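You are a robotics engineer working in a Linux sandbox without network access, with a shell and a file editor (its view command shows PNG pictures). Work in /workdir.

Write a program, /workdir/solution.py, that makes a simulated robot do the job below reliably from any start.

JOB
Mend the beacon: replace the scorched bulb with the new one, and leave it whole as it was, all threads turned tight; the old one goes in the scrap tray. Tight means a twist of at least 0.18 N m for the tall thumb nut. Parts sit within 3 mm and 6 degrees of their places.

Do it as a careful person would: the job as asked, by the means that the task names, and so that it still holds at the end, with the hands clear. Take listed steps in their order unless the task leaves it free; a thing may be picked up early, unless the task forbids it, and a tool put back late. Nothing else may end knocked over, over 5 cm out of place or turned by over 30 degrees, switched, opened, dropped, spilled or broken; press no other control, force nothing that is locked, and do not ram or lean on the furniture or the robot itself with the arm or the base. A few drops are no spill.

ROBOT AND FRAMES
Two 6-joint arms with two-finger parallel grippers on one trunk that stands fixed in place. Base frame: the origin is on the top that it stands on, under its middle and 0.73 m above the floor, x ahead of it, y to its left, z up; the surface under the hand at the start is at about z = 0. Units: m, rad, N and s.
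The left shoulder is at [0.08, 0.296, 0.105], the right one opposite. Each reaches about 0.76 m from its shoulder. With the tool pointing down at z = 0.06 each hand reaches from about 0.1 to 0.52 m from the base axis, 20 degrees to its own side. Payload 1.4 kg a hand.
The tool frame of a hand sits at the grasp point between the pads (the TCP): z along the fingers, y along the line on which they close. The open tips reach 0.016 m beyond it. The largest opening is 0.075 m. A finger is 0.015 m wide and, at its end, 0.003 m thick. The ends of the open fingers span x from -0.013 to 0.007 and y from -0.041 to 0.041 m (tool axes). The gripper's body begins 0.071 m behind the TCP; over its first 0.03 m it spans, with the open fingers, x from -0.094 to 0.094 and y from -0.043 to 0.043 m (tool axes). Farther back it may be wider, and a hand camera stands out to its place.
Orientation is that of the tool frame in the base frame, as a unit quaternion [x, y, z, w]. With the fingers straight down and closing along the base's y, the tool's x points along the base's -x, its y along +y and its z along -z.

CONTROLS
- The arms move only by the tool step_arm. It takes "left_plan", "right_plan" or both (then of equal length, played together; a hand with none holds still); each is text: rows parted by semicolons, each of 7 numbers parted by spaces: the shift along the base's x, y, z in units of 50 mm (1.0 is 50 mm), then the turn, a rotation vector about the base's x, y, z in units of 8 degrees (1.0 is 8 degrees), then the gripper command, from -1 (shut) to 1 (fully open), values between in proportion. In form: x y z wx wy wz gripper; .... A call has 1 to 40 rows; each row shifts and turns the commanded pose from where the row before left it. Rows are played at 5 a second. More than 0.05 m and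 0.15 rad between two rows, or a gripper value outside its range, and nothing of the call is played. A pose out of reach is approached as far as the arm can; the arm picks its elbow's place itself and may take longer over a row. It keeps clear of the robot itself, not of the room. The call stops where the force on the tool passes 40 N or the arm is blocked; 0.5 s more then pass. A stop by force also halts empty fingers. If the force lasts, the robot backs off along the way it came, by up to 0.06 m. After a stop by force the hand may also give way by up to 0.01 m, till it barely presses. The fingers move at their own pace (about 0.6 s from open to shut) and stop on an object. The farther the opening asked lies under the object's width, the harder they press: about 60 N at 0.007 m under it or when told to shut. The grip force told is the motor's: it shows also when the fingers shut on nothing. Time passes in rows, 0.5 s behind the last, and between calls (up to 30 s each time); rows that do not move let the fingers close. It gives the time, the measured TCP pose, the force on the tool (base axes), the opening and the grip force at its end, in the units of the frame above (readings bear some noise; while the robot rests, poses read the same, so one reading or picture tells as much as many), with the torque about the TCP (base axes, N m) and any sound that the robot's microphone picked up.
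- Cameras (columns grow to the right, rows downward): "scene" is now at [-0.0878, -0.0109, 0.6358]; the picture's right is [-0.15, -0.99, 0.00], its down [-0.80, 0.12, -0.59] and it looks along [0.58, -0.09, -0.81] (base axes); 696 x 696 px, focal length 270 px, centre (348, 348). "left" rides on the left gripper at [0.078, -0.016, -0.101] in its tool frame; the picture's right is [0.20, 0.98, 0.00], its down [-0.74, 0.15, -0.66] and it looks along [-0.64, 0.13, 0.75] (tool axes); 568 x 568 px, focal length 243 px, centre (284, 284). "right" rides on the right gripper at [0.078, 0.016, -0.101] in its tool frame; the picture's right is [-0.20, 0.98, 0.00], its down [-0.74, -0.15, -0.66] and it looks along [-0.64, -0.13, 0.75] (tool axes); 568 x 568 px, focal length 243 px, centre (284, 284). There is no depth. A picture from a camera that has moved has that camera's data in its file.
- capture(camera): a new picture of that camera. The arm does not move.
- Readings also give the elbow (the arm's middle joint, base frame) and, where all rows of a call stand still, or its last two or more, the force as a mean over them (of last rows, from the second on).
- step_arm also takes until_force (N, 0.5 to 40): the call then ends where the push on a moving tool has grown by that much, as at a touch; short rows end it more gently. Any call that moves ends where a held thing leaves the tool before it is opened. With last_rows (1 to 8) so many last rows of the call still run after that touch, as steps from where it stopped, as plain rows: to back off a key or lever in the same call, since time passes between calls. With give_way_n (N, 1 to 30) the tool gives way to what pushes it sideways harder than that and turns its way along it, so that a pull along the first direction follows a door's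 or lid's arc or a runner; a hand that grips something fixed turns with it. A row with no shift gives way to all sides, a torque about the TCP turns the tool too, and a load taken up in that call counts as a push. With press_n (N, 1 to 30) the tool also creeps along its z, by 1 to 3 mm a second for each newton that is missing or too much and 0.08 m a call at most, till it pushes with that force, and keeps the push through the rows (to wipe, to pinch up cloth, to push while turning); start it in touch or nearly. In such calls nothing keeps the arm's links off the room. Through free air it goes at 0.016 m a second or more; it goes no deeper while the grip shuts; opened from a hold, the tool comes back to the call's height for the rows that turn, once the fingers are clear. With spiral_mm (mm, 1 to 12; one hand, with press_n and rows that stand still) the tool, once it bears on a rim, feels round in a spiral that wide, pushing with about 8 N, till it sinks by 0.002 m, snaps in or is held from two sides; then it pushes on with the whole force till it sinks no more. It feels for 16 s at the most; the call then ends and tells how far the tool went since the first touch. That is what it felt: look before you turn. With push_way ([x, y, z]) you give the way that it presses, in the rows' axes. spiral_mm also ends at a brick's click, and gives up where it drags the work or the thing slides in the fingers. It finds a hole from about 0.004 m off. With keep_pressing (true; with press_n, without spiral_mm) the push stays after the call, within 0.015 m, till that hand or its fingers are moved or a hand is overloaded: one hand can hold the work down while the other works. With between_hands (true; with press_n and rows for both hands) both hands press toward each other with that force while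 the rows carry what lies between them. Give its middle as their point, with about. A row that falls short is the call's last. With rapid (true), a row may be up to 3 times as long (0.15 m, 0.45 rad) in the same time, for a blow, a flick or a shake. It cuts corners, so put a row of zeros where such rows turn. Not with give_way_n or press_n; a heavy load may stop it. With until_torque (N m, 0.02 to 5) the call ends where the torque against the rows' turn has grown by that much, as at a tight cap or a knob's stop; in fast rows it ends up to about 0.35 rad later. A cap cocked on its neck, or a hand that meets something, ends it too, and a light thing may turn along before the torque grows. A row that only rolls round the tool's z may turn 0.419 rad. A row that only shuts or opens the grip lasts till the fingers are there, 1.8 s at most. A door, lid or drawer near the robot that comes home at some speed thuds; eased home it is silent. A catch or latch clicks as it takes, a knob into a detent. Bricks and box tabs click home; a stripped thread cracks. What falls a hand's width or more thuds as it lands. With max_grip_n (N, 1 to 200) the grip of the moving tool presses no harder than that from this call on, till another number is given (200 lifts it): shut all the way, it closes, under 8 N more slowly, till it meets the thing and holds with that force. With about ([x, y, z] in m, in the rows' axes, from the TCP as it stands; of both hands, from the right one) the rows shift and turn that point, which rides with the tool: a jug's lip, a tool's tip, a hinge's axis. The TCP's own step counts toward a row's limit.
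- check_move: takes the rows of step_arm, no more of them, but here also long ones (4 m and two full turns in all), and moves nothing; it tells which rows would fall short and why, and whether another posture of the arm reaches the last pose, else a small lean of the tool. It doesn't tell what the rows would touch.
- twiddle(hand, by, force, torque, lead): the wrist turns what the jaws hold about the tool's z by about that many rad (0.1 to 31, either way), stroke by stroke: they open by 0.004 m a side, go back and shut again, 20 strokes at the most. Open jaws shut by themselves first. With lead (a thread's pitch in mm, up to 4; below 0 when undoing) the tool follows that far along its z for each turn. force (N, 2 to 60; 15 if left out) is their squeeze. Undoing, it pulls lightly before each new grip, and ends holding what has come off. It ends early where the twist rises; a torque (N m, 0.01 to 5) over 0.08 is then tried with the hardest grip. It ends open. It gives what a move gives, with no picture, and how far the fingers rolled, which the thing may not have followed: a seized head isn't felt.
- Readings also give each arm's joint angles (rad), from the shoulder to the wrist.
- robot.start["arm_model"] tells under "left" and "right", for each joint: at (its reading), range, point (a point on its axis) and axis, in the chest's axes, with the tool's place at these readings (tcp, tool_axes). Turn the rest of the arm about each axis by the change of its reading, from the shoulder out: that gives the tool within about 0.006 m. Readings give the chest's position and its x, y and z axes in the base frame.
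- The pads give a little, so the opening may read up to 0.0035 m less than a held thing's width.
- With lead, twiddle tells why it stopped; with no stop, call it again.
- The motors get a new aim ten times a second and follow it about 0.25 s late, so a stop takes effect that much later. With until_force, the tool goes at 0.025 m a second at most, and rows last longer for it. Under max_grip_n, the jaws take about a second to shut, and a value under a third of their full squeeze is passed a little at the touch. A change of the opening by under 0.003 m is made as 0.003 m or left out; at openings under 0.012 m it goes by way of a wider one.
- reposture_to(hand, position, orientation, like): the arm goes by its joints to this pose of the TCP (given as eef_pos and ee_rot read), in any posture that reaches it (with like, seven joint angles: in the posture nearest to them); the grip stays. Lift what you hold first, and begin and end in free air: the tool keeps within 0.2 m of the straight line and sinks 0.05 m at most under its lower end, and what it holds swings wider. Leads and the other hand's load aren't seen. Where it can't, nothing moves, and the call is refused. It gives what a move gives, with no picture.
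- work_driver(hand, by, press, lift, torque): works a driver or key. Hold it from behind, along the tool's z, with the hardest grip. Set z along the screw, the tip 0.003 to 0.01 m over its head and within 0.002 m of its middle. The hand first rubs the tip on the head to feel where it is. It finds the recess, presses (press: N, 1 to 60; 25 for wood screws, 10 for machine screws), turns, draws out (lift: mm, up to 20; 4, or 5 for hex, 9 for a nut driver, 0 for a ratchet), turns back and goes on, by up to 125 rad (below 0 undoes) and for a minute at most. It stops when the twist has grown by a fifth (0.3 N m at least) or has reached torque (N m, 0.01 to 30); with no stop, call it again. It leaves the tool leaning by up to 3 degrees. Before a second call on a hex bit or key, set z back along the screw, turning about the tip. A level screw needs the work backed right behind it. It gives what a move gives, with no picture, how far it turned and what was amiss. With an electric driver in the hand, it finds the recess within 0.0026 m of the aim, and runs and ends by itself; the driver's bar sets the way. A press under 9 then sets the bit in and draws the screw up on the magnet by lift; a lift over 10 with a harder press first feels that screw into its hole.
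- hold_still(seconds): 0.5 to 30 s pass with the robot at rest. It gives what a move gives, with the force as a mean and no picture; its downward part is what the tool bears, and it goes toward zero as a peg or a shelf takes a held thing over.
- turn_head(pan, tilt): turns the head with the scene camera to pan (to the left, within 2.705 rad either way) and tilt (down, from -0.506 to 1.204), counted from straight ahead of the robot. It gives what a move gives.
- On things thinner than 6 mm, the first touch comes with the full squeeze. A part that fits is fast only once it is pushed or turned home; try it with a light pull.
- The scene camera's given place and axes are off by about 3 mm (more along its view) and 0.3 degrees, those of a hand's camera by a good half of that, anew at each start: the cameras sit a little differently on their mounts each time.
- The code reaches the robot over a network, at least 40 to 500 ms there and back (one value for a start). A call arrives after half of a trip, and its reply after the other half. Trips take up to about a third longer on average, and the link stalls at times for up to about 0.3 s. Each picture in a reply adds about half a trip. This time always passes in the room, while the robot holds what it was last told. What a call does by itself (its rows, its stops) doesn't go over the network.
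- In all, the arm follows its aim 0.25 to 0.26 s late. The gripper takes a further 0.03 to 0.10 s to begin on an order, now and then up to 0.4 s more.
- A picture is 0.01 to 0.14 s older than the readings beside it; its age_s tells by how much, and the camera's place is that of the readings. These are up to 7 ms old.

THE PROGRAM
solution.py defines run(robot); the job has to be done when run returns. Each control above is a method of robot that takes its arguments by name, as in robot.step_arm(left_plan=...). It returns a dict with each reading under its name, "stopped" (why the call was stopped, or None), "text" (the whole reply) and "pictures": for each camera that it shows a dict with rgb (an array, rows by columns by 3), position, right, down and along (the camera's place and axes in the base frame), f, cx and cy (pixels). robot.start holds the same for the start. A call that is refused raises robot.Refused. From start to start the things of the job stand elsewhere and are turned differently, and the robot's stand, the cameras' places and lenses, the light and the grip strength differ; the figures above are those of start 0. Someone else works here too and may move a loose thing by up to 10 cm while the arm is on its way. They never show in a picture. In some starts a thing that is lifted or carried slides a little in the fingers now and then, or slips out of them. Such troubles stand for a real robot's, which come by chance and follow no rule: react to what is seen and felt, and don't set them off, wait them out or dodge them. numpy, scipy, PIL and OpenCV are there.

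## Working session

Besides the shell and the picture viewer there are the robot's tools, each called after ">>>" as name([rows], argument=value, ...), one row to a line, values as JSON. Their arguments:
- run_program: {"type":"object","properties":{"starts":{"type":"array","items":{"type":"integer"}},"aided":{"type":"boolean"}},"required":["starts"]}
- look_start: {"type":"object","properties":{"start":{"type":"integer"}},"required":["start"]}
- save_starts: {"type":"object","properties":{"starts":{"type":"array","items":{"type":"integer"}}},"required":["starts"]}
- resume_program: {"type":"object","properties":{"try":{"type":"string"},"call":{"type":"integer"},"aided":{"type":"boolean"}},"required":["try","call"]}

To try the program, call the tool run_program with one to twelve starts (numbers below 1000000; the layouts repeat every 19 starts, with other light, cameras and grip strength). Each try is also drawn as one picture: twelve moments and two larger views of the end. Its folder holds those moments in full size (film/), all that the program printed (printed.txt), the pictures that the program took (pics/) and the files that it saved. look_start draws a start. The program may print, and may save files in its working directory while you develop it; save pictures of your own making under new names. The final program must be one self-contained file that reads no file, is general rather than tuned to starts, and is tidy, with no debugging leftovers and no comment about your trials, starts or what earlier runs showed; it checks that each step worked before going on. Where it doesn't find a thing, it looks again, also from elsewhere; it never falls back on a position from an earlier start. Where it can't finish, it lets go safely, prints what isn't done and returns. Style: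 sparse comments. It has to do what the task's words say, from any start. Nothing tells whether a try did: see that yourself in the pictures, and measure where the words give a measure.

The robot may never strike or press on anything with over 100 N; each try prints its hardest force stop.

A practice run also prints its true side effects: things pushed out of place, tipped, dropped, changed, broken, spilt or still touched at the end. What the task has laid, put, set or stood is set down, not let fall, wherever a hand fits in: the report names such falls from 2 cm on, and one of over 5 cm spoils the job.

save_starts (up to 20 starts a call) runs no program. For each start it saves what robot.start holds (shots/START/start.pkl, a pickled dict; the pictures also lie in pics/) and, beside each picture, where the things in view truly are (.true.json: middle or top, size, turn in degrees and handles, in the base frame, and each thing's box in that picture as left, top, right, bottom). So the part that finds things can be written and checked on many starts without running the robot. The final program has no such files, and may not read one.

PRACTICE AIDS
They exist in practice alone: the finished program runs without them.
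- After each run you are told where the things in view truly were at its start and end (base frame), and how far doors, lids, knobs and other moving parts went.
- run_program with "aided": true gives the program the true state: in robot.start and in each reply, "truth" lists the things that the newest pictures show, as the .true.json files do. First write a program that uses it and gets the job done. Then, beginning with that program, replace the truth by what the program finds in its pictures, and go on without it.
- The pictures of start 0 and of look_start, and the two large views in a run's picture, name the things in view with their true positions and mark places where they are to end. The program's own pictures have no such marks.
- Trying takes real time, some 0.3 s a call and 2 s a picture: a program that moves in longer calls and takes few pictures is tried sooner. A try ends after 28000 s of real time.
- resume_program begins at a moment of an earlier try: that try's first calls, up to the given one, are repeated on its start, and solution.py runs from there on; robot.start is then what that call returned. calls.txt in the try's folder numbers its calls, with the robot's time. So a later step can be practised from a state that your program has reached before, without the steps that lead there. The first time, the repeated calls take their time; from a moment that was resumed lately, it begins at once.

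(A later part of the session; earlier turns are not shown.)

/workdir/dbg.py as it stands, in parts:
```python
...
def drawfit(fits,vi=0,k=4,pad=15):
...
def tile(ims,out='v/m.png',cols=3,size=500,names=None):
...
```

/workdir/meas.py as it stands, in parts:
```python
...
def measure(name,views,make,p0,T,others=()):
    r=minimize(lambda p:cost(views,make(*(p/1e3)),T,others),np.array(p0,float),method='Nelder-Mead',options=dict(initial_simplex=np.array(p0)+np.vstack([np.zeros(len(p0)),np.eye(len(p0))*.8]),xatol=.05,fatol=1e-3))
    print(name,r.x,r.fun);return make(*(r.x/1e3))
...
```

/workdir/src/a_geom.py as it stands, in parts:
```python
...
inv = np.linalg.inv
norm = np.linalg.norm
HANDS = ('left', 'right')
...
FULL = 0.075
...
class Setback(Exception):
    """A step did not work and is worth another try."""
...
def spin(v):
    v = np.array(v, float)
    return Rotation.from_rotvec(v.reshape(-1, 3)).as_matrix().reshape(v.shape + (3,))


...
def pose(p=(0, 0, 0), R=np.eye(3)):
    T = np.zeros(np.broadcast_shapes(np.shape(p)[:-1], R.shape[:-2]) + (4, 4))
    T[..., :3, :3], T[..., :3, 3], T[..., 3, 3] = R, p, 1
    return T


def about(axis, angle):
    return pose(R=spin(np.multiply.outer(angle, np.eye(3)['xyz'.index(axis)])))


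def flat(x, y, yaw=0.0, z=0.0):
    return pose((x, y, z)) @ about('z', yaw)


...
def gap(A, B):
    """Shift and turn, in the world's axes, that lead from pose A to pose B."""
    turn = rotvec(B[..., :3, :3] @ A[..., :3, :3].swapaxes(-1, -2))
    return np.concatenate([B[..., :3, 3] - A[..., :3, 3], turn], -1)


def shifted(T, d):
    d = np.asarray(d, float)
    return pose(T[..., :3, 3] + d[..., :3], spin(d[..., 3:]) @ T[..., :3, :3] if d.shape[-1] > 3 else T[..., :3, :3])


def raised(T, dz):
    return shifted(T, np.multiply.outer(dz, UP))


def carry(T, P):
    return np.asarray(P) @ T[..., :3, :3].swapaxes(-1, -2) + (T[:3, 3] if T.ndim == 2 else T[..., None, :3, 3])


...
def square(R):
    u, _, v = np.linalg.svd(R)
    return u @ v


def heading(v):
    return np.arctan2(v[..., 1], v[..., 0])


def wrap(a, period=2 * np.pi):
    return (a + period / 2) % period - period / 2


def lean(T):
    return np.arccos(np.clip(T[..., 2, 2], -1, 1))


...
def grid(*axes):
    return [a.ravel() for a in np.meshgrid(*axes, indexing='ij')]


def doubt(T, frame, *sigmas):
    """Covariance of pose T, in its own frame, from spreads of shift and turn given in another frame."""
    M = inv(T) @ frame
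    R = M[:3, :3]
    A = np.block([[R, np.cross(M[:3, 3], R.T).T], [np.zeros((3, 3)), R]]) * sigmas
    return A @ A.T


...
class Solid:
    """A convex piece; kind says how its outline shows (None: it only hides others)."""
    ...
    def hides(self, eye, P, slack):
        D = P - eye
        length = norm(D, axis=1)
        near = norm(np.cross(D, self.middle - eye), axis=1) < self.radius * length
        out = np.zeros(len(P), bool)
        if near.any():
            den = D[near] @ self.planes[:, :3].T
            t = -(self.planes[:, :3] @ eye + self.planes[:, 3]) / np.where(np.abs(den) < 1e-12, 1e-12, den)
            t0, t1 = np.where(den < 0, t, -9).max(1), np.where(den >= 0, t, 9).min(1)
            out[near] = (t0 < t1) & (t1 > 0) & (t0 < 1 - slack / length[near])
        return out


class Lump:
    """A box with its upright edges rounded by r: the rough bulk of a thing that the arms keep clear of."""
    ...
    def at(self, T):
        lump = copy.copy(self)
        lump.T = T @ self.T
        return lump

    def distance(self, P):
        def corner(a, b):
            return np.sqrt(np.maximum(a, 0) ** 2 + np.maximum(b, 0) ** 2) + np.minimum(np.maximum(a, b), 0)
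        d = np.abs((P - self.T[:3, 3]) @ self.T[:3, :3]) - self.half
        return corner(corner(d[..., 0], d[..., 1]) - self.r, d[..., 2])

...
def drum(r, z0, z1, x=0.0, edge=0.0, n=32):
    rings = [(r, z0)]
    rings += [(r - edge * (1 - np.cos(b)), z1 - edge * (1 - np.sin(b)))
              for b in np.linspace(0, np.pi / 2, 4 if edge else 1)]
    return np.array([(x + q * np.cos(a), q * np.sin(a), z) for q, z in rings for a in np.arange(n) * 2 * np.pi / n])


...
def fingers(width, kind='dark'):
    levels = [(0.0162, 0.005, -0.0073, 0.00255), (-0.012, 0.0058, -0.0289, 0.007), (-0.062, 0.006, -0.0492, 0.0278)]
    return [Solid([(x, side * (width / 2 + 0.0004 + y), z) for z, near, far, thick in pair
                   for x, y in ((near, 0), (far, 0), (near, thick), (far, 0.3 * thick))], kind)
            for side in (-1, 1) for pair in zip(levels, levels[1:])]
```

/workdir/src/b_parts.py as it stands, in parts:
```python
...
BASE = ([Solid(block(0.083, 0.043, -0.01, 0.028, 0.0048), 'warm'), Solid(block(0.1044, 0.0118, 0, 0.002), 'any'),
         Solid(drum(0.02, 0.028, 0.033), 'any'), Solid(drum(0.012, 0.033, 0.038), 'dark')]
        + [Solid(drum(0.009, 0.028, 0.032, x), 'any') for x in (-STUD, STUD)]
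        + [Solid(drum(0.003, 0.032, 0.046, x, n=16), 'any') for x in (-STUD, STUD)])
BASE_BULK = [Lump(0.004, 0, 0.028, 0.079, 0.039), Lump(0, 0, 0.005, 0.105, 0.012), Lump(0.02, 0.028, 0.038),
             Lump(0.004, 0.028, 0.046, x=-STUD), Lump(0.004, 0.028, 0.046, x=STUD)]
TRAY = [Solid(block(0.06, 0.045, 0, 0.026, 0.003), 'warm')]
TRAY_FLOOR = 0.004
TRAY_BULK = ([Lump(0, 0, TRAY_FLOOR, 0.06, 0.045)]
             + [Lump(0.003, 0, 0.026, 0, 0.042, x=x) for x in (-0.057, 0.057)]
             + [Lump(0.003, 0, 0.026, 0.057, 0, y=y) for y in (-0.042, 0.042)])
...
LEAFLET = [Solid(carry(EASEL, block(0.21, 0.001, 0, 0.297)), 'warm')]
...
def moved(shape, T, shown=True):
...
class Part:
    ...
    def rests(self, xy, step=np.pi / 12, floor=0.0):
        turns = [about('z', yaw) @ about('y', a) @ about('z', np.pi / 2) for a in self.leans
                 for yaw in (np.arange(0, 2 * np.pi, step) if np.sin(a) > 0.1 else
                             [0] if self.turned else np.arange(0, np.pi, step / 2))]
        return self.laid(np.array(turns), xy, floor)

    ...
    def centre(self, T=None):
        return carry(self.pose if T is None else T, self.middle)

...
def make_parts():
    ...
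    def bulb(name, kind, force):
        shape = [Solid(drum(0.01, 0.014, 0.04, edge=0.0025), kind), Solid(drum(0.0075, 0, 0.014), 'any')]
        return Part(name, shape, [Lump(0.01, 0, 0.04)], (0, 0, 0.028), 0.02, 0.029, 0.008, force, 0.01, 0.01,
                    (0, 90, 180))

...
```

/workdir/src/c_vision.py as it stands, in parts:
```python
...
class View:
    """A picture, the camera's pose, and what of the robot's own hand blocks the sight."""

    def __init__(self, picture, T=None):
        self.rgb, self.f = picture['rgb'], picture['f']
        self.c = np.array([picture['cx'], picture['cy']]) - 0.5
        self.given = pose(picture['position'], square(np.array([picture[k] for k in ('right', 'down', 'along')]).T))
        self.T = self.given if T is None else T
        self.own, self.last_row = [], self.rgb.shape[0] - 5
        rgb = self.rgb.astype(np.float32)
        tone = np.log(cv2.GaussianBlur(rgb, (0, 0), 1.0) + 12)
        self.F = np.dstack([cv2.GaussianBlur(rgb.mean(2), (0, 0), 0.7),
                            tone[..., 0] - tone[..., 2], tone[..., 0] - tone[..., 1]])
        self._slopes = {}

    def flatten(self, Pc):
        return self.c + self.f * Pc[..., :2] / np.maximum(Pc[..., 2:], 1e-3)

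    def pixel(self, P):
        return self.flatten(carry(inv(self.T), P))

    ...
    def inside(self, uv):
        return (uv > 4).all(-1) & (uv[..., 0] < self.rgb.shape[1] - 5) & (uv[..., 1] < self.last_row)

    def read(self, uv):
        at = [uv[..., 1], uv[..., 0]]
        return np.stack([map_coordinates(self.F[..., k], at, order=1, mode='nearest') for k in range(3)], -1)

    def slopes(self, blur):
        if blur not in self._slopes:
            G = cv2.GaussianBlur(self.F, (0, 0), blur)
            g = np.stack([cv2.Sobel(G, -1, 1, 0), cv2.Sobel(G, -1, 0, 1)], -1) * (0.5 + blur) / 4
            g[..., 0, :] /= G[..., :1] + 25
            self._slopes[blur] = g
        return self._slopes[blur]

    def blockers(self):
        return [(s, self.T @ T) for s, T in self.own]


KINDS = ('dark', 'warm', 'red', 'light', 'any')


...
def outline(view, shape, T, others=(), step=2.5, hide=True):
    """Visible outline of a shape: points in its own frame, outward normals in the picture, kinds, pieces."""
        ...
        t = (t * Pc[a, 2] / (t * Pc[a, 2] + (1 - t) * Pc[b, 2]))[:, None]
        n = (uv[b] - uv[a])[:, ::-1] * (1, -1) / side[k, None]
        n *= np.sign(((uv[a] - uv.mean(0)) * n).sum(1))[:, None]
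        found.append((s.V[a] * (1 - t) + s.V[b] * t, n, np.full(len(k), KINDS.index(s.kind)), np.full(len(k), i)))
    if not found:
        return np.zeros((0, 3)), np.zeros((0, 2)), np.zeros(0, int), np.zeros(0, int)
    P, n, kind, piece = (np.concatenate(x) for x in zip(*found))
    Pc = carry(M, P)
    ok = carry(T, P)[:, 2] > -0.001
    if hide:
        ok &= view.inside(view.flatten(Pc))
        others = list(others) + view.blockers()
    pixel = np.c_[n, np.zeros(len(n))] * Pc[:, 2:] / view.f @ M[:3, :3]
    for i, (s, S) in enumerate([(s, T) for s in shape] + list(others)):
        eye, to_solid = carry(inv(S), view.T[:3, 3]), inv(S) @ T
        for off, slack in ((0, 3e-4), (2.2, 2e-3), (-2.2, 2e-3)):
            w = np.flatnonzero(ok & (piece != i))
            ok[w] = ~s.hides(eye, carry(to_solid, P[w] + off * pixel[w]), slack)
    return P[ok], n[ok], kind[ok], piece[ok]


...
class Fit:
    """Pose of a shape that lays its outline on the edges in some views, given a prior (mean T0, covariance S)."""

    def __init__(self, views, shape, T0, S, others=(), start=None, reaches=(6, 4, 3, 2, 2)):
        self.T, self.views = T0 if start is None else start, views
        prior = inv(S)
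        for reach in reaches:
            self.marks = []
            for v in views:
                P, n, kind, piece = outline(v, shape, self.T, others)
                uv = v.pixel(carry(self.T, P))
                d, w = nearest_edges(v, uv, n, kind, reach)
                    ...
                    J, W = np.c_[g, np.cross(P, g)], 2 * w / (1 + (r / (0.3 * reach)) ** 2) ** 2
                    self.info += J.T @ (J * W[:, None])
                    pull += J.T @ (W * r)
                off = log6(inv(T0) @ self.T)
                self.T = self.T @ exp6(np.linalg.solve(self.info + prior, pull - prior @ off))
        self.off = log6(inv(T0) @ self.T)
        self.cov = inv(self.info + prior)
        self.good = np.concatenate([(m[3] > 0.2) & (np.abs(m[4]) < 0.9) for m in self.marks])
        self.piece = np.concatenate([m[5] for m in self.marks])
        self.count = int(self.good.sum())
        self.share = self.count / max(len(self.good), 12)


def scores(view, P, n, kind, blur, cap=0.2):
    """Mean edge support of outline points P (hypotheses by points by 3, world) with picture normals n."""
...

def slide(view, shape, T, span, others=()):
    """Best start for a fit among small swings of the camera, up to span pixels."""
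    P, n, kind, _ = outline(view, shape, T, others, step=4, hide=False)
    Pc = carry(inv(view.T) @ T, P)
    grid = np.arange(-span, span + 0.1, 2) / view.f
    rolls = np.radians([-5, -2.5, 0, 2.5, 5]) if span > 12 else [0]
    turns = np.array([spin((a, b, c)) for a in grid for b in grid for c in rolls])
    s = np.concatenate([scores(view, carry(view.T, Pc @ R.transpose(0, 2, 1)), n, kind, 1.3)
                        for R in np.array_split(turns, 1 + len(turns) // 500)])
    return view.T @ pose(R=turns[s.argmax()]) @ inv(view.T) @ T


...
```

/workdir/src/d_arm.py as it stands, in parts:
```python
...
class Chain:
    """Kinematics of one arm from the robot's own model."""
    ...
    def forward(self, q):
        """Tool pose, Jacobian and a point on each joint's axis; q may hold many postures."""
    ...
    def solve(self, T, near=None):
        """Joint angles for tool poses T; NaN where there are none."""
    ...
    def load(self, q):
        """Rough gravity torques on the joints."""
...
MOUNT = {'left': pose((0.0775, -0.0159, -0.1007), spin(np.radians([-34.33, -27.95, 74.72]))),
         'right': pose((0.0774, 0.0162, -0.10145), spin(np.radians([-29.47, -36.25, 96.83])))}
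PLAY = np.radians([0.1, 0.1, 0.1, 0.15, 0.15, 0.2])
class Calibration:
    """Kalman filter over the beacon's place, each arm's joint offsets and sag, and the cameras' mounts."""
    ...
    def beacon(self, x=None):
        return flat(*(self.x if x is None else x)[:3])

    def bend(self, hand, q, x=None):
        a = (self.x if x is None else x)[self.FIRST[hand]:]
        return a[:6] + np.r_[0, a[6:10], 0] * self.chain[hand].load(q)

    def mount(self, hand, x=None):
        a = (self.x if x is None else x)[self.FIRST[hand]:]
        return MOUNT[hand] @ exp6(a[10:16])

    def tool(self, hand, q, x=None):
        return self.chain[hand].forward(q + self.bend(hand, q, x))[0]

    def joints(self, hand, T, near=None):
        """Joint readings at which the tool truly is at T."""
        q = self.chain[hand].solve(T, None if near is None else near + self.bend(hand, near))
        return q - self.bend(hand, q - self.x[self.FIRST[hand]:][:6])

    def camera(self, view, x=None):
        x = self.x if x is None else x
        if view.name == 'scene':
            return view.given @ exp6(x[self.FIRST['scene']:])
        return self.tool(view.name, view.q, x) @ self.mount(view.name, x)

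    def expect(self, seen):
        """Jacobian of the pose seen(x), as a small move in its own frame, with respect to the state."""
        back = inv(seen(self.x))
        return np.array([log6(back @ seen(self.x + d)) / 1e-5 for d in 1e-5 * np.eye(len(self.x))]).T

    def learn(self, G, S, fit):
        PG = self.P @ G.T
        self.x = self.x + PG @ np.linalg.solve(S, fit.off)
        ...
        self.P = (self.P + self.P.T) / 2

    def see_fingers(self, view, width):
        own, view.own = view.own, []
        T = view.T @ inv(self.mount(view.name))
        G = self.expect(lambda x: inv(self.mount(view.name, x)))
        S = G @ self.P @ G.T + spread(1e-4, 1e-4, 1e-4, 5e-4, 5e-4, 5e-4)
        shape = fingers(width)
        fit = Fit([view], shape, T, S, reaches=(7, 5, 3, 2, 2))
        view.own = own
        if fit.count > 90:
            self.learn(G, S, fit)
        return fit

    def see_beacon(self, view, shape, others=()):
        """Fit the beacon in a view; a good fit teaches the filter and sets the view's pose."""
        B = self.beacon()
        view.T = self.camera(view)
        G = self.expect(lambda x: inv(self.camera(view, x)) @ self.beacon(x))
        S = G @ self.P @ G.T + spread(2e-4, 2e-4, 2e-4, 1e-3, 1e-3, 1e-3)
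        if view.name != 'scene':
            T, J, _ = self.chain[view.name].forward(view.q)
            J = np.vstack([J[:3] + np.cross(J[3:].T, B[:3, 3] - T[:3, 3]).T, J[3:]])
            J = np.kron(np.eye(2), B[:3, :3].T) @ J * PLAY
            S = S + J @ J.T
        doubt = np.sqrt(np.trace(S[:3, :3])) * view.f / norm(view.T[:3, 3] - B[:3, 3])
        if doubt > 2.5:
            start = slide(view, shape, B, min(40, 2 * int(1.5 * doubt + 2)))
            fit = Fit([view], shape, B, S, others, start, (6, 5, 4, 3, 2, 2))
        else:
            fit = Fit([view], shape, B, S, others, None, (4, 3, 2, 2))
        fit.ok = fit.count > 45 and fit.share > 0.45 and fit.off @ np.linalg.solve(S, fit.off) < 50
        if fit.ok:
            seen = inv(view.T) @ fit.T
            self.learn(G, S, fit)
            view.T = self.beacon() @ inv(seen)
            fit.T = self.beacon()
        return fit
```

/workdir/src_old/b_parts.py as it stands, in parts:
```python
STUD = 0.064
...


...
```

```bash
cd /workdir && python - <<'E'
s=open('src/c_vision.py').read()
s=s.replace('''    def __init__(self, picture, T=None):
        self.rgb, self.f = picture['rgb'], picture['f']''','''    def __init__(self, picture, name):
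        self.rgb, self.f, self.name = picture['rgb'], picture['f'], name''')
s=s.replace('''        self.T = self.given if T is None else T
        self.own, self.last_row = [], self.rgb.shape[0] - 5
''','''        self.T, self.own = self.given, []
        self.last_row = self.rgb.shape[0] - 5 if name == 'scene' else 372
        self.blind = np.zeros(self.rgb.shape[:2], np.uint8)
        self.blind[self.last_row:] = 1
''')
s=s.replace('''    def flatten(self, Pc):''','''    def shut_out(self, solids):
        self.own = solids
        for s in solids:
            cover(self.blind, self.flatten(s.V), 3)

    def flatten(self, Pc):''')
s=s.replace('''            self._slopes[blur] = g
        return self._slopes[blur]

    def blockers(self):
        return [(s, self.T @ T) for s, T in self.own]
''','''            g[self.blind > 0] = 0
            self._slopes[blur] = g
        return self._slopes[blur]


def cover(mask, uv, border):
    hull = cv2.convexHull(np.clip(uv, -3000, 3000).round().astype(np.int32))
    cv2.fillConvexPoly(mask, hull, 1)
    cv2.polylines(mask, [hull], True, 1, 2 * border + 1)
''')
s=s.replace('''    ok = carry(T, P)[:, 2] > -0.001
    if hide:
        ok &= view.inside(view.flatten(Pc))
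        others = list(others) + view.blockers()
''','''    ok = carry(T, P)[:, 2] > -0.003
    screens = [(s, T) for s in shape] + [(s, np.eye(4)) for s in others]
    if hide:
        ok &= view.inside(view.flatten(Pc))
        screens += [(s, view.T) for s in view.own]
''')
s=s.replace('''    for i, (s, S) in enumerate([(s, T) for s in shape] + list(others)):
        eye, to_solid = carry(inv(S), view.T[:3, 3]), inv(S) @ T
        for off, slack in ((0, 3e-4), (2.2, 2e-3), (-2.2, 2e-3)):
            w = np.flatnonzero(ok & (piece != i))
            ok[w] = ~s.hides(eye, carry(to_solid, P[w] + off * pixel[w]), slack)
''','''    rays = carry(T, np.vstack([P, P + 2.2 * pixel, P - 2.2 * pixel]))
    slack = np.repeat([3e-4, 2e-3, 2e-3], len(P))
    for i, (s, S) in enumerate(screens):
        back = inv(S)
        ok &= ~s.hides(carry(back, view.T[:3, 3]), carry(back, rays), slack).reshape(3, -1).any(0) | (piece == i)
''')
a=s.index('def slide(');
s=s[:a]+'''def swing(view, shape, T, span, others=()):
    """Best start for a fit among small swings of the camera, up to span pixels."""
    P, n, kind, _ = outline(view, shape, T, others, step=5, hide=False)
    Pc = carry(inv(view.T) @ T, P)
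    line = np.arange(-span, span + 0.1, 2) / view.f
    turns = spin(np.transpose(grid(line, line, np.radians([-5, -2.5, 0, 2.5, 5]) if span > 12 else [0])))
    s = np.concatenate([scores(view, carry(view.T, Pc @ R.swapaxes(1, 2)), n, kind, 1.3)
                        for R in np.array_split(turns, 1 + len(turns) // 500)])
    return view.T @ pose(R=turns[s.argmax()]) @ inv(view.T) @ T


def hunt(view, shape, guesses, span, others=(), blur=1.0, plane=np.eye(3)[:2]):
    """Slide each guessed pose in a plane, up to span either way: (edge support, pose), the best first."""
    step = max(1.1 * blur * norm(guesses[0][:3, 3] - view.T[:3, 3]) / view.f, span / 40)
    line = np.arange(-int(span / step), int(span / step) + 1) * step
    shifts = np.transpose(grid(line, line)) @ plane
    found = []
    for T in guesses:
        P, n, kind, _ = outline(view, shape, T, others, step=2, hide=False)
        k = slice(0, None, 1 + len(P) // 120)
        s = scores(view, carry(T, P[k]) + shifts[:, None], n[k], kind[k], blur)
        found.append((s.max(), shifted(T, shifts[s.argmax()])))
    return sorted(found, key=lambda f: -f[0])


def blobs(strong, floor, least):
    """Middles of the patches where a picture-sized measure passes floor, the weightiest first."""
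    count, labels, _, middles = cv2.connectedComponentsWithStats((strong > floor).astype(np.uint8))
    weight = np.bincount(labels.ravel(), np.maximum(strong, 0).ravel(), count) / floor
    return [middles[k] for k in np.argsort(-weight) if k and weight[k] >= least]


def spread(*sigmas):
    return np.diag(np.square(sigmas))


'''
s=s.replace('''    def __init__(self, views, shape, T0, S, others=(), start=None, reaches=(6, 4, 3, 2, 2)):''','''    def __init__(self, views, shape, T0, S, others=(), start=None, reaches=(4, 3, 2, 2)):''')
open('src/c_vision.py','w').write(s)
s=open('src/a_geom.py').read()
s=s.replace("1 - slack / length[near])","1 - (slack / length)[near])")
open('src/a_geom.py','w').write(s)
s=open('src/d_arm.py').read()
a=s.index('    def see_fingers')
s=s[:a]+'''    def see_fingers(self, view, width):
        own, view.own = view.own, []
        G = self.expect(lambda x: inv(self.mount(view.name, x)))
        S = G @ self.P @ G.T + spread(1e-4, 1e-4, 1e-4, 5e-4, 5e-4, 5e-4)
        fit = Fit([view], fingers(width), view.T @ inv(self.mount(view.name)), S, reaches=(7, 5, 3, 2, 2))
        view.own = own
        if fit.count > 90:
            self.learn(G, S, fit)
        return fit

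    def see_beacon(self, view, shape, others=()):
        """Fit the beacon in a view; a good fit teaches the filter and sets the view's pose."""
        B, before = self.beacon(), view.T
        view.T = self.camera(view)
        G = self.expect(lambda x: inv(self.camera(view, x)) @ self.beacon(x))
        S = G @ self.P @ G.T + spread(2e-4, 2e-4, 2e-4, 1e-3, 1e-3, 1e-3)
        if view.name != 'scene':
            T, J, _ = self.chain[view.name].forward(view.q)
            S = S + doubt(B, pose(T[:3, 3]), *np.ones(6), root=J * PLAY)
        pixels = np.sqrt(np.trace(S[:3, :3])) * view.f / norm(view.T[:3, 3] - B[:3, 3])
        if pixels > 2.5:
            start = swing(view, shape, B, min(44, 2 * int(1.5 * pixels + 2)))
            fit = Fit([view], shape, B, S, others, start, (6, 5, 4, 3, 2, 2))
        else:
            fit = Fit([view], shape, B, S, others)
        fit.ok = fit.count > 45 and fit.share > 0.45 and fit.off @ np.linalg.solve(S, fit.off) < 50
        if fit.ok:
            seen = inv(view.T) @ fit.T
            self.learn(G, S, fit)
            before = self.beacon() @ inv(seen)
        view.T = before
        return fit


'''
s=s.replace("doubt(B, pose(T[:3, 3]), *np.ones(6), root=J * PLAY)","doubt(B, pose(T[:3, 3]), J * PLAY)")
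open('src/d_arm.py','w').write(s)
s=open('src/a_geom.py').read()
s=s.replace('''def doubt(T, frame, *sigmas):
    """Covariance of pose T, in its own frame, from spreads of shift and turn given in another frame."""''','''def doubt(T, frame, errors):
    """Covariance of pose T, in its own frame, from errors of shift and turn (columns) in another frame."""''')
s=s.replace("[np.zeros((3, 3)), R]]) * sigmas","[np.zeros((3, 3)), R]]) @ errors")
open('src/a_geom.py','w').write(s)
E
cat > src/f_room.py <<'E'
# ---------------------------------------------------------------- keeping clear

FINGER = [(0.0162, 0.005, -0.0073, 0.0026), (0.002, 0.0054, -0.018, 0.0048), (-0.012, 0.006, -0.029, 0.007),
          (-0.021, 0.006, -0.04, 0.011), (-0.03, 0.006, -0.05, 0.0145), (-0.039, 0.006, -0.06, 0.018),
          (-0.049, 0.006, -0.085, 0.023), (-0.056, 0.006, -0.1, 0.028)]
POLE = [Lump(0.052, 0, 0.042), Lump(0.034, 0, 0.075), Lump(0.026, 0, 0.8)]


def hand_dots(hand, opening, load=()):
    """Balls (x, y, z, radius) in the tool frame that stand for the hand and what it holds."""
    dots = [(near + (far - near) * u, side * (opening / 2 + thick * v), z, 0)
            for z, near, far, thick in FINGER for side in (-1, 1)
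            for u, v in ((0, 1), (1, 0.3), (0, 0), (0.5, 0.65))[:2 if z > 0 else 4]]
    dots += [(x, y, z, 0.008) for x in np.linspace(-0.092, 0.003, 5) for y in (-0.038, 0, 0.038) for z in (-0.068, -0.1)]
    dots += [(*carry(MOUNT[hand], (0, 0, -0.009)), 0.022), (0.04, 0, -0.125, 0.018)]
    dots += [(-0.044, 0, z, 0.04) for z in (-0.125, -0.16)]
    return np.array(dots + [(*p, 0.002) for lump in load for p in lump.dots()])


def link_dots(points):
    return np.stack([points[..., a, :] * (1 - t) + points[..., b, :] * t
                     for a, b, ts in ((1, 2, (0.4, 0.7, 1)), (2, 3, (0.25, 0.5, 0.75, 1)), (4, 4, (0,))) for t in ts], -2)


class Room:
    """What stands where, and ways for the arms between it."""

    def __init__(self, rig):
        self.rig, self.cal = rig, rig.cal
        self.parts = make_parts()
        self.tray = self.leaflet = None
        self.bounds, self.shunned = [], []
        self.home = {h: np.r_[rig.q(h)[0], -0.5, 1.7, 1.45, 1.57, 0] for h in HANDS}

    def fence(self):
        """Keep the work to a strip round the beacon that is no wider than the arms' own places."""
        B = self.cal.beacon()
        own = np.vstack([carry(inv(B) @ self.cal.tool(h, self.home[h]), hand_dots(h, FULL)[:, :3]) for h in HANDS])
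        self.bounds = [Lump(0, 0, 1, 2, 1, y=1.34).at(B)]
        for side in (-1, 1):
            self.bounds += [Lump(0, 0, 1, 1, 2, x=side * (1 + max(0.4, (side * own[:, 0]).max() + 0.045))).at(B),
                            Lump(0, 0, 0.07, 1, 2, x=side * 1.34).at(B)]

    def seat(self, part):
        return self.cal.beacon() @ part.seat

    def furniture(self):
        lumps = [b.at(self.cal.beacon()) for b in BASE_BULK] + POLE
        for T, bulk in ((self.tray, TRAY_BULK), (self.leaflet, LEAFLET_BULK)):
            lumps += [b.at(T) for b in bulk if T is not None]
        for chain in self.rig.chain.values():
            x, y = chain.foot
            lumps += [Lump(0.06, 0, 0.12, x=x, y=y), Lump(0, 0, 0.006, 0.037, 0.102, x, y)]
        return lumps

    def lying_about(self, but=None):
        return [p for p in self.parts if p is not but and p.place not in ('hand', 'lost')]

    def lumps(self, hand, but=None):
        other = HANDS[hand == 'left']
        T, _, points = self.rig.chain[other].forward(self.home[other])
        idle = np.vstack([link_dots(points), carry(T, [(-0.044, 0, -0.09), (-0.02, 0, -0.02), (0.05, 0, -0.1)])])
        return (self.furniture() + self.bounds + [b.at(p.pose) for p in self.lying_about(but) for b in p.bulk]
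                + [Lump(0.065, z - 0.06, z + 0.06, x=x, y=y) for x, y, z in idle])

    def clearance(self, hand, q, dots, lumps, floor=True):
        """How far the arm keeps from everything, up to 0.05 m, at each of the joint readings q."""
        T, _, points = self.rig.chain[hand].forward(q + self.cal.bend(hand, q))
        P, links, r = carry(T, dots[:, :3]), link_dots(points), dots[:, 3]
        upper = points[:, 2, None] - points[:, 1, None]
        arm = P - points[:, 1, None]
        t = np.clip((arm * upper).sum(-1) / (upper * upper).sum(-1), 0, 1)
        free = np.minimum((norm(arm - t[..., None] * upper, axis=-1) - 0.045 - r).min(1), 0.05)
        if floor:
            free = np.minimum(free, (P[..., 2] - r).min(1))
        middle = carry(T, [(-0.01, 0, -0.06)])[:, 0]
        size = (norm(dots[:, :3] - (-0.01, 0, -0.06), axis=1) + r).max()
        for lump in lumps:
            k = np.flatnonzero((lump.distance(middle) - size < free) & (free > -0.01))
            if len(k):
                free[k] = np.minimum(free[k], (lump.distance(P[k]) - r).min(1))
            if lump.half[2] > 0.1 and lump.half[:2].max() < 0.5:
                free = np.minimum(free, lump.distance(links).min(1) - 0.045)
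        return free

    def cost(self, hand, stages, dots, lumps, least=0.002, wanted=0.02):
        """Awkwardness of each of many moves through the tool poses in stages; infinite where it cannot be made."""
        chain, cost = self.rig.chain[hand], np.zeros(len(stages[0]))
        k, q = np.arange(len(cost)), None
        for T in stages:
            q = self.cal.joints(hand, T[k], q)
            margin = chain.margin(q)
            for h, S in self.shunned:
                if h == hand:
                    d = gap(S, T[k])
                    margin[(norm(d[:, :3], axis=1) < 0.03) & (norm(d[:, 3:], axis=1) < 0.25)] = -1
            ok = margin > 0.05
            k, q, margin = k[ok], q[ok], margin[ok]
            if not len(k):
                break
            free = self.clearance(hand, q, dots, lumps)
            cost[k] = np.maximum(cost[k], 3 * np.maximum(1 - free / wanted, 0) ** 2 + np.maximum(1 - margin / 0.3, 0) ** 2
                                 + 0.5 * np.maximum(1 - q[:, 2] / 0.9, 0))
            k, q = k[free > least], q[free > least]
            if not len(k):
                break
        return np.where(np.isin(np.arange(len(cost)), k), cost, np.inf)

    def route(self, hand, q0, q1, dots, lumps, wanted=0.022):
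        """Postures on a short, clear way from q0 to q1."""
        chain, rng = self.rig.chain[hand], np.random.default_rng(0)
        rear = -np.eye(6)[1]

        def eased(q):
            tucked = np.r_[q[0], self.home[hand][1:5], q[5]]
            return [q + k * rear for k in (0, 0.1, 0.22, 0.4)] + [q + k * (tucked - q) for k in (0.35, 0.7, 1)]

        ways = [[a, b] for a in eased(q0) for b in eased(q1)] + [[q] for q in eased((q0 + q1) / 2)]
        for size in np.linspace(0.1, 0.6, 250):
            ways.append([q0 + t * (q1 - q0) + size * (rear / 2 + rng.normal(size=6) * (0.5, 0.5, 0.5, 0.7, 0.5, 1))
                         for t in (0.15, 0.85)])
        ways = [np.array([q0] + way + [q1]) for way in ways if chain.margin(np.array(way)).min() > 0.03] + [np.array([q0, q1])]
        lengths = [np.abs(np.diff(way, axis=0) * (1, 1, 1, 0.6, 0.6, 0.4)).max(1) for way in ways]
        ends = self.clearance(hand, np.array([q0, q1]), dots, lumps)
        best = -np.inf, None
        for i in np.argsort([d.sum() for d in lengths]):
            way, stops = ways[i], np.r_[0, np.cumsum(lengths[i] + 1e-9)]
            s = np.linspace(0, stops[-1], 3 + int(stops[-1] / 0.035))
            q = np.array([np.interp(s, stops, joint) for joint in way.T]).T
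            need = np.minimum(wanted, np.minimum(ends[0] + 0.04 * s, ends[1] + 0.04 * s[::-1]))
            spare = (self.clearance(hand, q, dots, lumps) - need).min()
            if spare > best[0]:
                best = spare, way[1:][(lengths[i] > 1e-6) | (np.arange(len(way) - 1) == len(way) - 2)]
            if spare > -0.002:
                break
        if best[0] < -0.01:
            raise Setback('no clear way for the %s hand' % hand)
        return best[1]


E
cat > devlib.py <<'E'
import glob,pickle,time,sys,os,json
exec(''.join(open(f).read() for f in sorted(glob.glob('/workdir/src/[a-y]_*.py'))))
from dbg import *
np.set_printoptions(precision=2,suppress=True,linewidth=190)
U=np.array([1e3,1e3,1e3,57.3,57.3,57.3])
def shot(n):
    st=pickle.load(open(f'/workdir/shots/{n}/start.pkl','rb'));T={}
    for t in json.load(open(f'/workdir/shots/{n}/pics/000_scene.true.json'))['things']: T.setdefault(t['name'],[]).append(t)
    return st,T
E
cat > t0.py <<'E'
from devlib import *
st,T=shot(2)
c=Chain(st,'right');print(c.at,c.points,c.axes,c.foot)
cal=Calibration(st)
q=np.random.default_rng(0).normal(size=(500,6))*.3+(0.5,0.2,1.7,1.0,1.57,0)
t=time.time();P=c.forward(q)[0];q2=c.solve(P);print(time.time()-t,np.isnan(q2[:,0]).sum(),(np.abs(q2-q).max(1)>1e-2).sum())
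t=time.time()
for i in range(100):c.forward(q[0])
print((time.time()-t)*10,'ms');t=time.time()
for i in range(100):cal.joints('right',P[0],q[0]+.05)
print((time.time()-t)*10,'ms')
ps=make_parts();print(len(ps[0].rests(np.array([.2,.1]))),ps[0].rests(np.array([.2,.1]))[5]*1e3)
E
python t0.py
```

```text
[0.01 0.45 1.29 1.43 1.57 0.01] [[ 0.06 -0.3   0.06]
 [ 0.08 -0.3   0.11]
 [ 0.2  -0.3   0.34]
 [ 0.45 -0.3   0.36]
 [ 0.48 -0.3   0.29]
 [ 0.44 -0.3   0.25]] [[ 0.    0.    1.  ]
 [-0.01  1.    0.  ]
 [-0.01  1.    0.  ]
 [-0.01  1.    0.  ]
 [-1.   -0.01  0.02]
 [-0.02  0.   -1.  ]] [ 0.06 -0.3 ]
0.014574527740478516 0 0
0.16256332397460938 ms
1.6760993003845215 ms
50 [[-866.03 -195.37  460.25  193.46]
 [ 500.   -338.38  797.18   88.68]
 [  -0.    920.5   390.73    5.71]
 [   0.      0.      0.   1000.  ]]
```

```bash
cd /workdir && python - <<'E'
s=open('src/c_vision.py').read()
a=s.index('def blobs(');b=s.index('def spread(')
s=s[:a]+'''def peaks(measure, size, count, least):
    """Pixels where a picture-sized measure, blurred by size, is highest."""
    soft = cv2.GaussianBlur(measure.astype(np.float32), (0, 0), size)
    rows, columns = np.nonzero((soft >= cv2.dilate(soft, np.ones((2 * int(2 * size) + 1,) * 2))) & (soft > least))
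    return np.c_[columns, rows][np.argsort(-soft[rows, columns])[:count]]


'''+s[b:]
open('src/c_vision.py','w').write(s)
s=open('src/b_parts.py').read()
s=s.replace("""        shape = [Solid(drum(0.01, 0.014, 0.04, edge=0.0025), kind), Solid(drum(0.0075, 0, 0.014), 'any')]
""","""        shape = [Solid(drum(0.01, 0.014, 0.04, edge=0.0025), kind), Solid(drum(0.0075, 0, 0.014), 'any'),
                 Solid(drum(0.005, 0.04, 0.0404, n=16), 'any')]
""")
open('src/b_parts.py','w').write(s)
E
cat > src/g_eyes.py <<'E'
# ---------------------------------------------------------------- finding things

class Eyes:
    """Finds the things in the pictures and keeps the room up to date."""

    def __init__(self, room):
        self.room, self.rig, self.cal = room, room.rig, room.cal

    def beacon_shape(self, but=None):
        return BASE + [s for p in self.room.parts if p.place == 'seat' and p is not but
                       for s in moved(p.shape, inv(self.cal.beacon()) @ p.pose, p.untouched)]

    def loose_solids(self, but=None):
        room = self.room
        solids = [s for p in room.parts if p is not but and p.place not in ('seat', 'lost') for s in moved(p.shape, p.pose)]
        return solids + (moved(LEAFLET, room.leaflet) if room.leaflet is not None else [])

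    def screens(self, part):
        """What may hide the part; its own seat does not count."""
        near = part.place in ('seat', 'perch') or part.place == 'hand'
        shape = self.beacon_shape(part)
        return self.loose_solids(part) + moved(shape[len(BASE):] if near else shape, self.cal.beacon())

    def look(self, name, busy=None):
        """A picture, placed by the beacon where that shows; busy is a part whose place is in doubt."""
        room, view = self.room, self.rig.look(name)
        for p in room.parts:
            if p.place == 'hand':
                p.pose = self.rig.tool(p.hand) @ inv(p.grip)
        others = self.loose_solids() + (moved(busy.shape, busy.pose) if busy and busy.place == 'seat' else [])
        before = self.cal.beacon()
        view.placed = self.cal.see_beacon(view, self.beacon_shape(busy), others).ok
        for p in room.parts:
            if p.place in ('seat', 'perch'):
                p.pose = self.cal.beacon() @ inv(before) @ p.pose
        if view.placed and name != 'scene':
            self.rig.nudge[name] = gap(self.cal.tool(name, view.q), view.T @ inv(self.cal.mount(name)))
        return view

    def robot_mask(self, view):
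        mask = view.blind.copy()
        for hand in HANDS:
            T, _, points = self.rig.chain[hand].forward(self.rig.q(hand))
            balls = [(p, 0.06) for p in link_dots(points)] + [(p, 0.03) for p in carry(T, hand_dots(hand, FULL)[::3, :3])]
            for p, r in balls if hand != view.name else []:
                depth = carry(inv(view.T), p)[2]
                if depth > r:
                    cv2.circle(mask, tuple(view.pixel(p).astype(int).tolist()), int(view.f * r / depth), 1, -1)
        return mask

    def in_reach(self, P):
        return np.min([norm(P[..., :2] - c.foot, axis=-1) for c in self.rig.chain.values()], 0) < 0.56

    def on_table(self, view, shape, T, shift=0.004, turn=0.05):
        return Fit([view], shape, T, spread(shift, shift, 0.001, 0.004, 0.004, turn), reaches=(4, 3, 2, 2))

    def find_beacon(self, view):
        parts = self.room.parts[:-1]
        rough = BASE[:1] + [s for p in parts[:2] + parts[3:4] for s in moved(p.shape[:1], p.seat)]
        found = [(0, None)]
        for uv in peaks(view.F[..., 2] - np.median(view.F[..., 2]), 3, 16, 0.2):
            p = view.ground(uv, 0.06)
            if self.in_reach(p):
                yaws = heading(p) + np.linspace(-np.pi, 0, 24, endpoint=False)
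                found += hunt(view, rough, [flat(*p[:2], yaw) for yaw in yaws], 0.015, blur=1.3)[:1]
        support, T = max(found, key=lambda f: f[0])
        if support < 0.45:
            return False
        self.cal.x[:3] = *T[:2, 3], heading(T[:, 0])
        for p in parts:
            p.pose = self.room.seat(p)
        placed = self.cal.see_beacon(view, self.beacon_shape()).ok
        for p in parts:
            p.pose = self.room.seat(p)
        return placed

    def find_tray(self, view):
        yellow = view.F[..., 1] - view.F[..., 2]
        found = [(0, None)]
        for uv in peaks(np.clip(yellow - np.median(yellow), 0, 0.8), 8, 4, 0.3):
            p = view.ground(uv, 0.015)
            if self.in_reach(p):
                found += hunt(view, TRAY, [flat(*p[:2], yaw) for yaw in np.arange(24) * np.pi / 24], 0.03)[:1]
        support, T = max(found, key=lambda f: f[0])
        if support > 0.65:
            T = self.on_table(view, TRAY, T).T
            self.room.tray = flat(*T[:2, 3], heading(T[:, 0]))
        return support > 0.65

    def find_leaflet(self, view):
        view.blind = self.robot_mask(view)
        guesses = [self.cal.beacon() @ flat(0, 0.2, yaw) for yaw in np.radians(np.arange(-33, 34, 3))]
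        support, T = hunt(view, LEAFLET, guesses, 0.24, blur=2.0)[0]
        if support > 0.35:
            T = self.on_table(view, LEAFLET, T, 0.006, 0.03).T
            self.room.leaflet = flat(*T[:2, 3], heading(T[:, 0]))
        return support > 0.35

    def floor(self, p):
        room = self.room
        if BASE_BULK[0].at(self.cal.beacon()).distance(np.r_[p[:2], 0.01]) < 0:
            return 0.028
        return TRAY_FLOOR if room.tray is not None and TRAY_BULK[0].at(room.tray).distance(np.r_[p[:2], 0.002]) < 0 else 0.0

    def sightings(self, part, view):
        """Likely poses of a part, from the patches of a view that nothing known accounts for."""
        room = self.room
        scale = view.f / min(norm(view.ground(view.c * (1, 0.7)) - view.T[:3, 3]), 0.8)
        tone = np.log(cv2.GaussianBlur(view.rgb.astype(np.float32), (0, 0), 1.0) + 12)
        tone -= np.log(cv2.medianBlur(np.ascontiguousarray(view.rgb), min(2 * int(0.055 * scale) + 1, 151)) + 12.0)
        light = tone.mean(2)
        odd = np.minimum(np.hypot(light, 2.5 * norm(tone - light[..., None], axis=2)), 0.5)
        mask = self.robot_mask(view)
        for lump in room.furniture() + [b.at(p.pose) for p in room.lying_about(part) for b in p.bulk]:
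            Pc = carry(inv(view.T), lump.dots())
            if (Pc[:, 2] > 0.02).sum() > 3:
                cover(mask, view.flatten(Pc[Pc[:, 2] > 0.02]), 3)
        ground = view.ground(np.dstack(np.meshgrid(*map(np.arange, mask.shape[::-1]))), 0.01)
        mask |= ~self.in_reach(ground) | (np.min([b.distance(ground) for b in room.bounds], 0) < -0.02)
        found = []
        for uv in peaks(odd * (mask == 0), 0.006 * scale, 8, 0.04):
            rests = part.rests(view.ground(uv, 0.012)[:2], np.pi / 8)
            found += hunt(view, part.shape, rests, 0.012 + part.radius)[:1]
        return sorted(found, key=lambda f: -f[0])

    def lying_doubt(self, part, T, shift, tilt):
        S = doubt(T, pose(part.centre(T)), np.diag([shift, shift, 0.0008 + 0.02 * tilt, tilt, tilt, 0.08]))
        return self.unturned(part, S)

    @staticmethod
    def unturned(part, S):
        if part.turned:
            S[5], S[:, 5], S[5, 5] = 0, 0, 1e-8
        return S

    def recognise(self, part, view, guesses, span):
        """The best fit among guessed poses that may be off by span."""
        others = self.screens(part)
        fits = [Fit([view], part.shape, T, self.lying_doubt(part, T, 0.002, 0.03), others, reaches=(3, 2, 2))
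                for _, T in hunt(view, part.shape, guesses, span, others)[:4]]
        return max(fits, key=lambda f: f.merit)

    def refind(self, part, view):
        """Measure a part that ought to be where it was left; False if it is not about there."""
        T = part.pose
        near = Fit([view], part.shape, T, self.lying_doubt(part, T, 0.0015, 0.01), self.screens(part))
        floor = self.floor(part.centre())
        wide = self.recognise(part, view, [T] + list(part.rests(part.centre()[:2], floor=floor)), 0.03)
        fit = wide if wide.merit > 1.25 * max(near.merit, 0) + 4 else near
        self.last = near, wide, fit
        if fit.share < SEEN:
            return False
        part.pose = fit.T
        return True

    def in_hand(self, part, view):
        """Measure how the part sits between the fingers; returns how far it has slid."""
        tool = view.T @ inv(self.cal.mount(view.name))
        T, others = tool @ inv(part.grip), self.screens(part)
        pinch = pose(carry(T, (0, 0, part.pinch)), tool[:3, :3])

        def fitted(T, k):
            S = doubt(T, pinch, np.diag([0.0008 * k, 0.0004, 0.0008 * k, 0.008, 0.02 * k, 0.015]))
            return Fit([view], part.shape, T, self.unturned(part, S), others, reaches=(3, 2, 2))

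        near = fitted(T, 1)
        swung = [pinch @ about('y', a) @ inv(pinch) @ T for a in np.radians(np.arange(-40, 41, 4))]
        wide = max((fitted(G, 2) for _, G in hunt(view, part.shape, swung, 0.014, others, plane=tool[:3, ::2].T[:2])[:3]),
                   key=lambda f: f.merit)
        fit = wide if wide.merit > 1.2 * max(near.merit, 0) + 4 else near
        self.last = near, wide, fit
        if fit.share > SEEN:
            part.grip, part.pose = inv(fit.T) @ tool, fit.T
        d = gap(T, part.pose)
        return norm(d[:3]) + 0.02 * norm(d[3:]) if fit.share > SEEN else 0.0

    def seated(self, part, view, height=0.0):
        """Measure a part that ought to sit on its seat: its pose relative to that, or None if it does not show."""
        T = raised(self.room.seat(part) @ about('z', heading((inv(self.room.seat(part)) @ part.pose)[:, 0])), height)
        S = self.unturned(part, spread(0.0007, 0.0007, 0.002, 0.02, 0.02, 0.015))
        fits = [Fit([view], part.shape, raised(T, dz), S, self.screens(part), reaches=(3, 2, 2))
                for dz in np.arange(0, part.mouth + 0.003 - height, 0.0025)]
        fit = max(fits, key=lambda f: f.merit * (1.15 if f is fits[0] else 1))
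        self.last = fits[0], fit, fit
        return inv(T) @ fit.T if fit.share > SEEN else None


E
python - <<'E'
s=open('/workdir/src/c_vision.py').read()
s=s.replace("""        self.piece = np.concatenate([m[5] for m in self.marks])
""","")
s=s.replace("""        self.share = self.count / max(len(self.good), 12)
""","""        self.share = self.count / max(len(self.good), 12)
        self.merit = sum((m[3] * np.exp(-m[4] ** 2) - 0.2).sum() for m in self.marks)
""")
s=s.replace("KINDS = ('dark', 'warm', 'red', 'light', 'any')","KINDS = ('dark', 'warm', 'red', 'light', 'any')\nSEEN = 0.4")
open('/workdir/src/c_vision.py','w').write(s)
E
cat > t_scene.py <<'E'
from devlib import *
class R:
    def __init__(s,st): s.start=st
ims=[]
for n in map(int,sys.argv[1:] or range(19)):
    st,T=shot(n);rig=Rig(R(st));room=Room(rig);e=Eyes(room);room.parts[-1].place='lost'
    v=View(st['pictures']['scene'],'scene');t=time.time()
    ok=e.find_beacon(v);B=rig.cal.beacon();room.fence()
    c=T['red lens'][0];out=f"{n} B {ok} {(B[:2,3]-c['centre'][:2])*1e3} {np.degrees(heading(B[:,0]))-c['yaw']:.1f}"
    ok=e.find_tray(v);c=T['scrap tray'][0]
    out+=f" | tray {(room.tray[:2,3]-c['centre'][:2])*1e3} {wrap(np.degrees(heading(room.tray[:,0]))-c['yaw'],180):.1f}" if ok else ' | NO TRAY'
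    ok=e.find_leaflet(v);c=min(T['leaflet'],key=lambda t:abs(t['centre'][1]-B[1,3]))
    out+=f" | leaf {(carry(room.leaflet,(0,.0965,0))[:2]-c['centre'][:2])*1e3} {wrap(np.degrees(heading(room.leaflet[:,0]))-c['yaw'],180):.1f}" if ok else ' | NO LEAF'
    p=room.parts[-1];f=e.sightings(p,v);c=T['new bulb'][0]
    if f: out+=f" | bulb {np.array([s for s,_ in f[:3]])} {(p.centre(f[0][1])-c['centre'])*1e3} {wrap(np.degrees(heading(f[0][1][:,2]))-c['yaw'],360):.0f} {np.degrees(lean(f[0][1])):.0f}"
    print(out,round(time.time()-t,1))
E
python t_scene.py
```

```text
0 B True [-3.18  3.05] -0.2 | tray [-3.2  -1.39] -6.9 | leaf [11.03 -1.59] 3.0 | bulb [0.95 0.8  0.63] [152.83 554.32  10.2 ] 122 180 5.8
1 B True [1.95 2.57] -0.3 | tray [-1.09  1.46] -2.1 | leaf [15.54  1.5 ] 0.2 | bulb [0.8  0.76 0.63] [282.06 467.05   0.  ] -86 90 8.6
2 B True [2.53 2.44] -0.2 | tray [ 2.63 -1.38] -5.3 | leaf [12.96 -1.59] 1.9 | bulb [0.82 0.76 0.67] [157.38 782.79   0.  ] 11 90 8.0
3 B True [-1.78  0.07] 0.2 | tray [-1.72  1.26] -6.6 | leaf [4.41 4.11] 1.8 | bulb [0.76 0.69 0.68] [-344.77  545.54    0.  ] -86 90 7.5
4 B True [3.63 3.65] 0.3 | tray [5.78 5.01] -5.0 | leaf [6.9  8.66] 0.6 | bulb [0.56 0.52 0.52] [-153.55  399.7    10.2 ] -72 180 9.8
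5 B True [-0.49 -4.49] -0.1 | tray [-2.37 -3.7 ] -0.7 | leaf [ 5.95 -6.24] 0.4 | bulb [0.65 0.62 0.61] [-378.05  -67.53   10.2 ] -11 180 9.0
6 B True [-0.75  8.02] -0.1 | tray [-1.21  7.9 ] -6.5 | leaf [5.72 8.84] 0.2 | bulb [0.94 0.89 0.72] [125.96 654.96   0.  ] -11 90 5.5
7 B True [ 1.6  -3.42] -0.3 | tray [ 0.8  -4.27] -5.2 | leaf [12.89 -6.27] 1.8 | bulb [0.66 0.66 0.65] [-367.89 -174.5     0.  ] -138 90 9.4
8 B True [ 1.3  -4.22] 0.3 | tray [ 2.91 -5.3 ] -6.4 | leaf [16.01 -3.08] 0.5 | bulb [0.69 0.69 0.62] [-541.7  -150.18   10.2 ] 94 180 6.5
9 B True [-2.44  0.15] 0.2 | tray [-2.12 -3.52] -6.2 | leaf [7.38 0.02] 2.7 | bulb [0.75 0.68 0.68] [ 97.44 624.78   0.  ] 110 90 8.6
10 B True [-2.79  2.21] 0.0 | tray [-2.9  -1.33] -5.5 | leaf [ 6.63 -0.04] 1.9 | bulb [0.85 0.75 0.67] [132.54 725.69   0.  ] 65 90 6.0
11 B True [5.57 2.68] 0.1 | tray [5.77 1.14] -6.2 | leaf [18.03  3.93] -0.2 | bulb [0.72 0.68 0.68] [-250.64   23.01    0.  ] 112 90 6.4
12 B True [-0.94 -4.49] -0.0 | tray [-0.5  -6.54] -4.8 | leaf [10.72 -7.77] 2.3 | bulb [0.66 0.62 0.62] [-344.11 -140.83    0.  ] 114 90 8.3
13 B True [-0.65  0.01] 0.1 | tray [-0.52 -2.38] -5.7 | leaf [4.59 0.06] -0.2 | bulb [0.97 0.96 0.94] [ 14.63 506.97  10.2 ] -130 180 7.0
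14 B True [3.65 0.57] -0.2 | tray [4.11 0.05] -4.7 | leaf [14.47 -3.16] 2.1 | bulb [0.83 0.73 0.59] [ 42.14 444.33   0.  ] 10 90 7.5
15 B True [-0.32 -0.86] 0.1 | tray [-2.11 -2.74] -0.7 | leaf [15.3   0.22] -0.3 | bulb [0.7  0.66 0.61] [-249.03 -140.03    0.  ] -157 90 8.0
16 B True [-4.21 -0.06] -0.4 | tray [-5.76 -0.5 ] -5.6 | leaf [ 1.19 -1.96] -0.3 | bulb [0.75 0.59 0.58] [-50.62 665.23   0.  ] -175 90 6.3
17 B True [-5.28 -0.61] -0.1 | tray [-7.67 -7.99] -0.3 | leaf [ 4.76 -3.78] 2.4 | bulb [0.69 0.64 0.6 ] [ 57.06 519.49   0.  ] -62 90 6.7
18 B True [-3.8   2.85] 0.2 | tray [-3.54  3.73] -6.4 | leaf [-0.43  3.23] -0.1 | bulb [0.86 0.65 0.62] [ 29.51 736.6    0.  ] -123 90 4.8
```

```bash
cd /workdir && python - <<'E'
s=open('src/f_room.py').read()
s=s.replace("Lump(0, 0, 1, 2, 1, y=1.34)","Lump(0, -1, 1, 2, 1, y=1.34)").replace("Lump(0, 0, 1, 1, 2, x=side","Lump(0, -1, 1, 1, 2, x=side").replace("Lump(0, 0, 0.07, 1, 2, x=side * 1.34)","Lump(0, -1, 0.07, 1, 2, x=side * 1.34)")
open('src/f_room.py','w').write(s)
s=open('src/g_eyes.py').read()
s=s.replace("return np.min([norm(P[..., :2] - c.foot, axis=-1) for c in self.rig.chain.values()], 0) < 0.56","return (P[..., 0] > 0.02) & (np.min([norm(P[..., :2] - c.foot, axis=-1) for c in self.rig.chain.values()], 0) < 0.56)")
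s=s.replace("for b in room.bounds], 0) < -0.02)","for b in room.bounds], 0) < 0)")
open('src/g_eyes.py','w').write(s)
s=open('t_scene.py').read()
s+="""    if len(sys.argv)>1:
        S=spread(*[1e-7]*6);c=T['scrap tray'][0];ims+=[drawfit(Fit([v],TRAY,room.tray,S,reaches=(2,)),k=8),drawfit(Fit([v],LEAFLET,room.leaflet,S,reaches=(2,)),k=3),drawfit(Fit([v],p.shape,f[0][1],S,reaches=(2,)),k=12)]
if ims: tile(ims,cols=3,size=600)
"""
open('t_scene.py','w').write(s)
E
python t_scene.py 2 12
```

```text
2 B True [2.53 2.44] -0.2 | tray [ 2.63 -1.38] -5.3 | leaf [12.96 -1.59] 1.9 | bulb [0.9  0.85 0.72] [2.22 0.26 0.  ] 11 90 6.8
12 B True [-0.94 -4.49] -0.0 | tray [-0.5  -6.54] -4.8 | leaf [10.72 -7.77] 2.3 | bulb [0.79 0.78 0.71] [-0.71 -6.07  0.  ] 2 90 6.8
```

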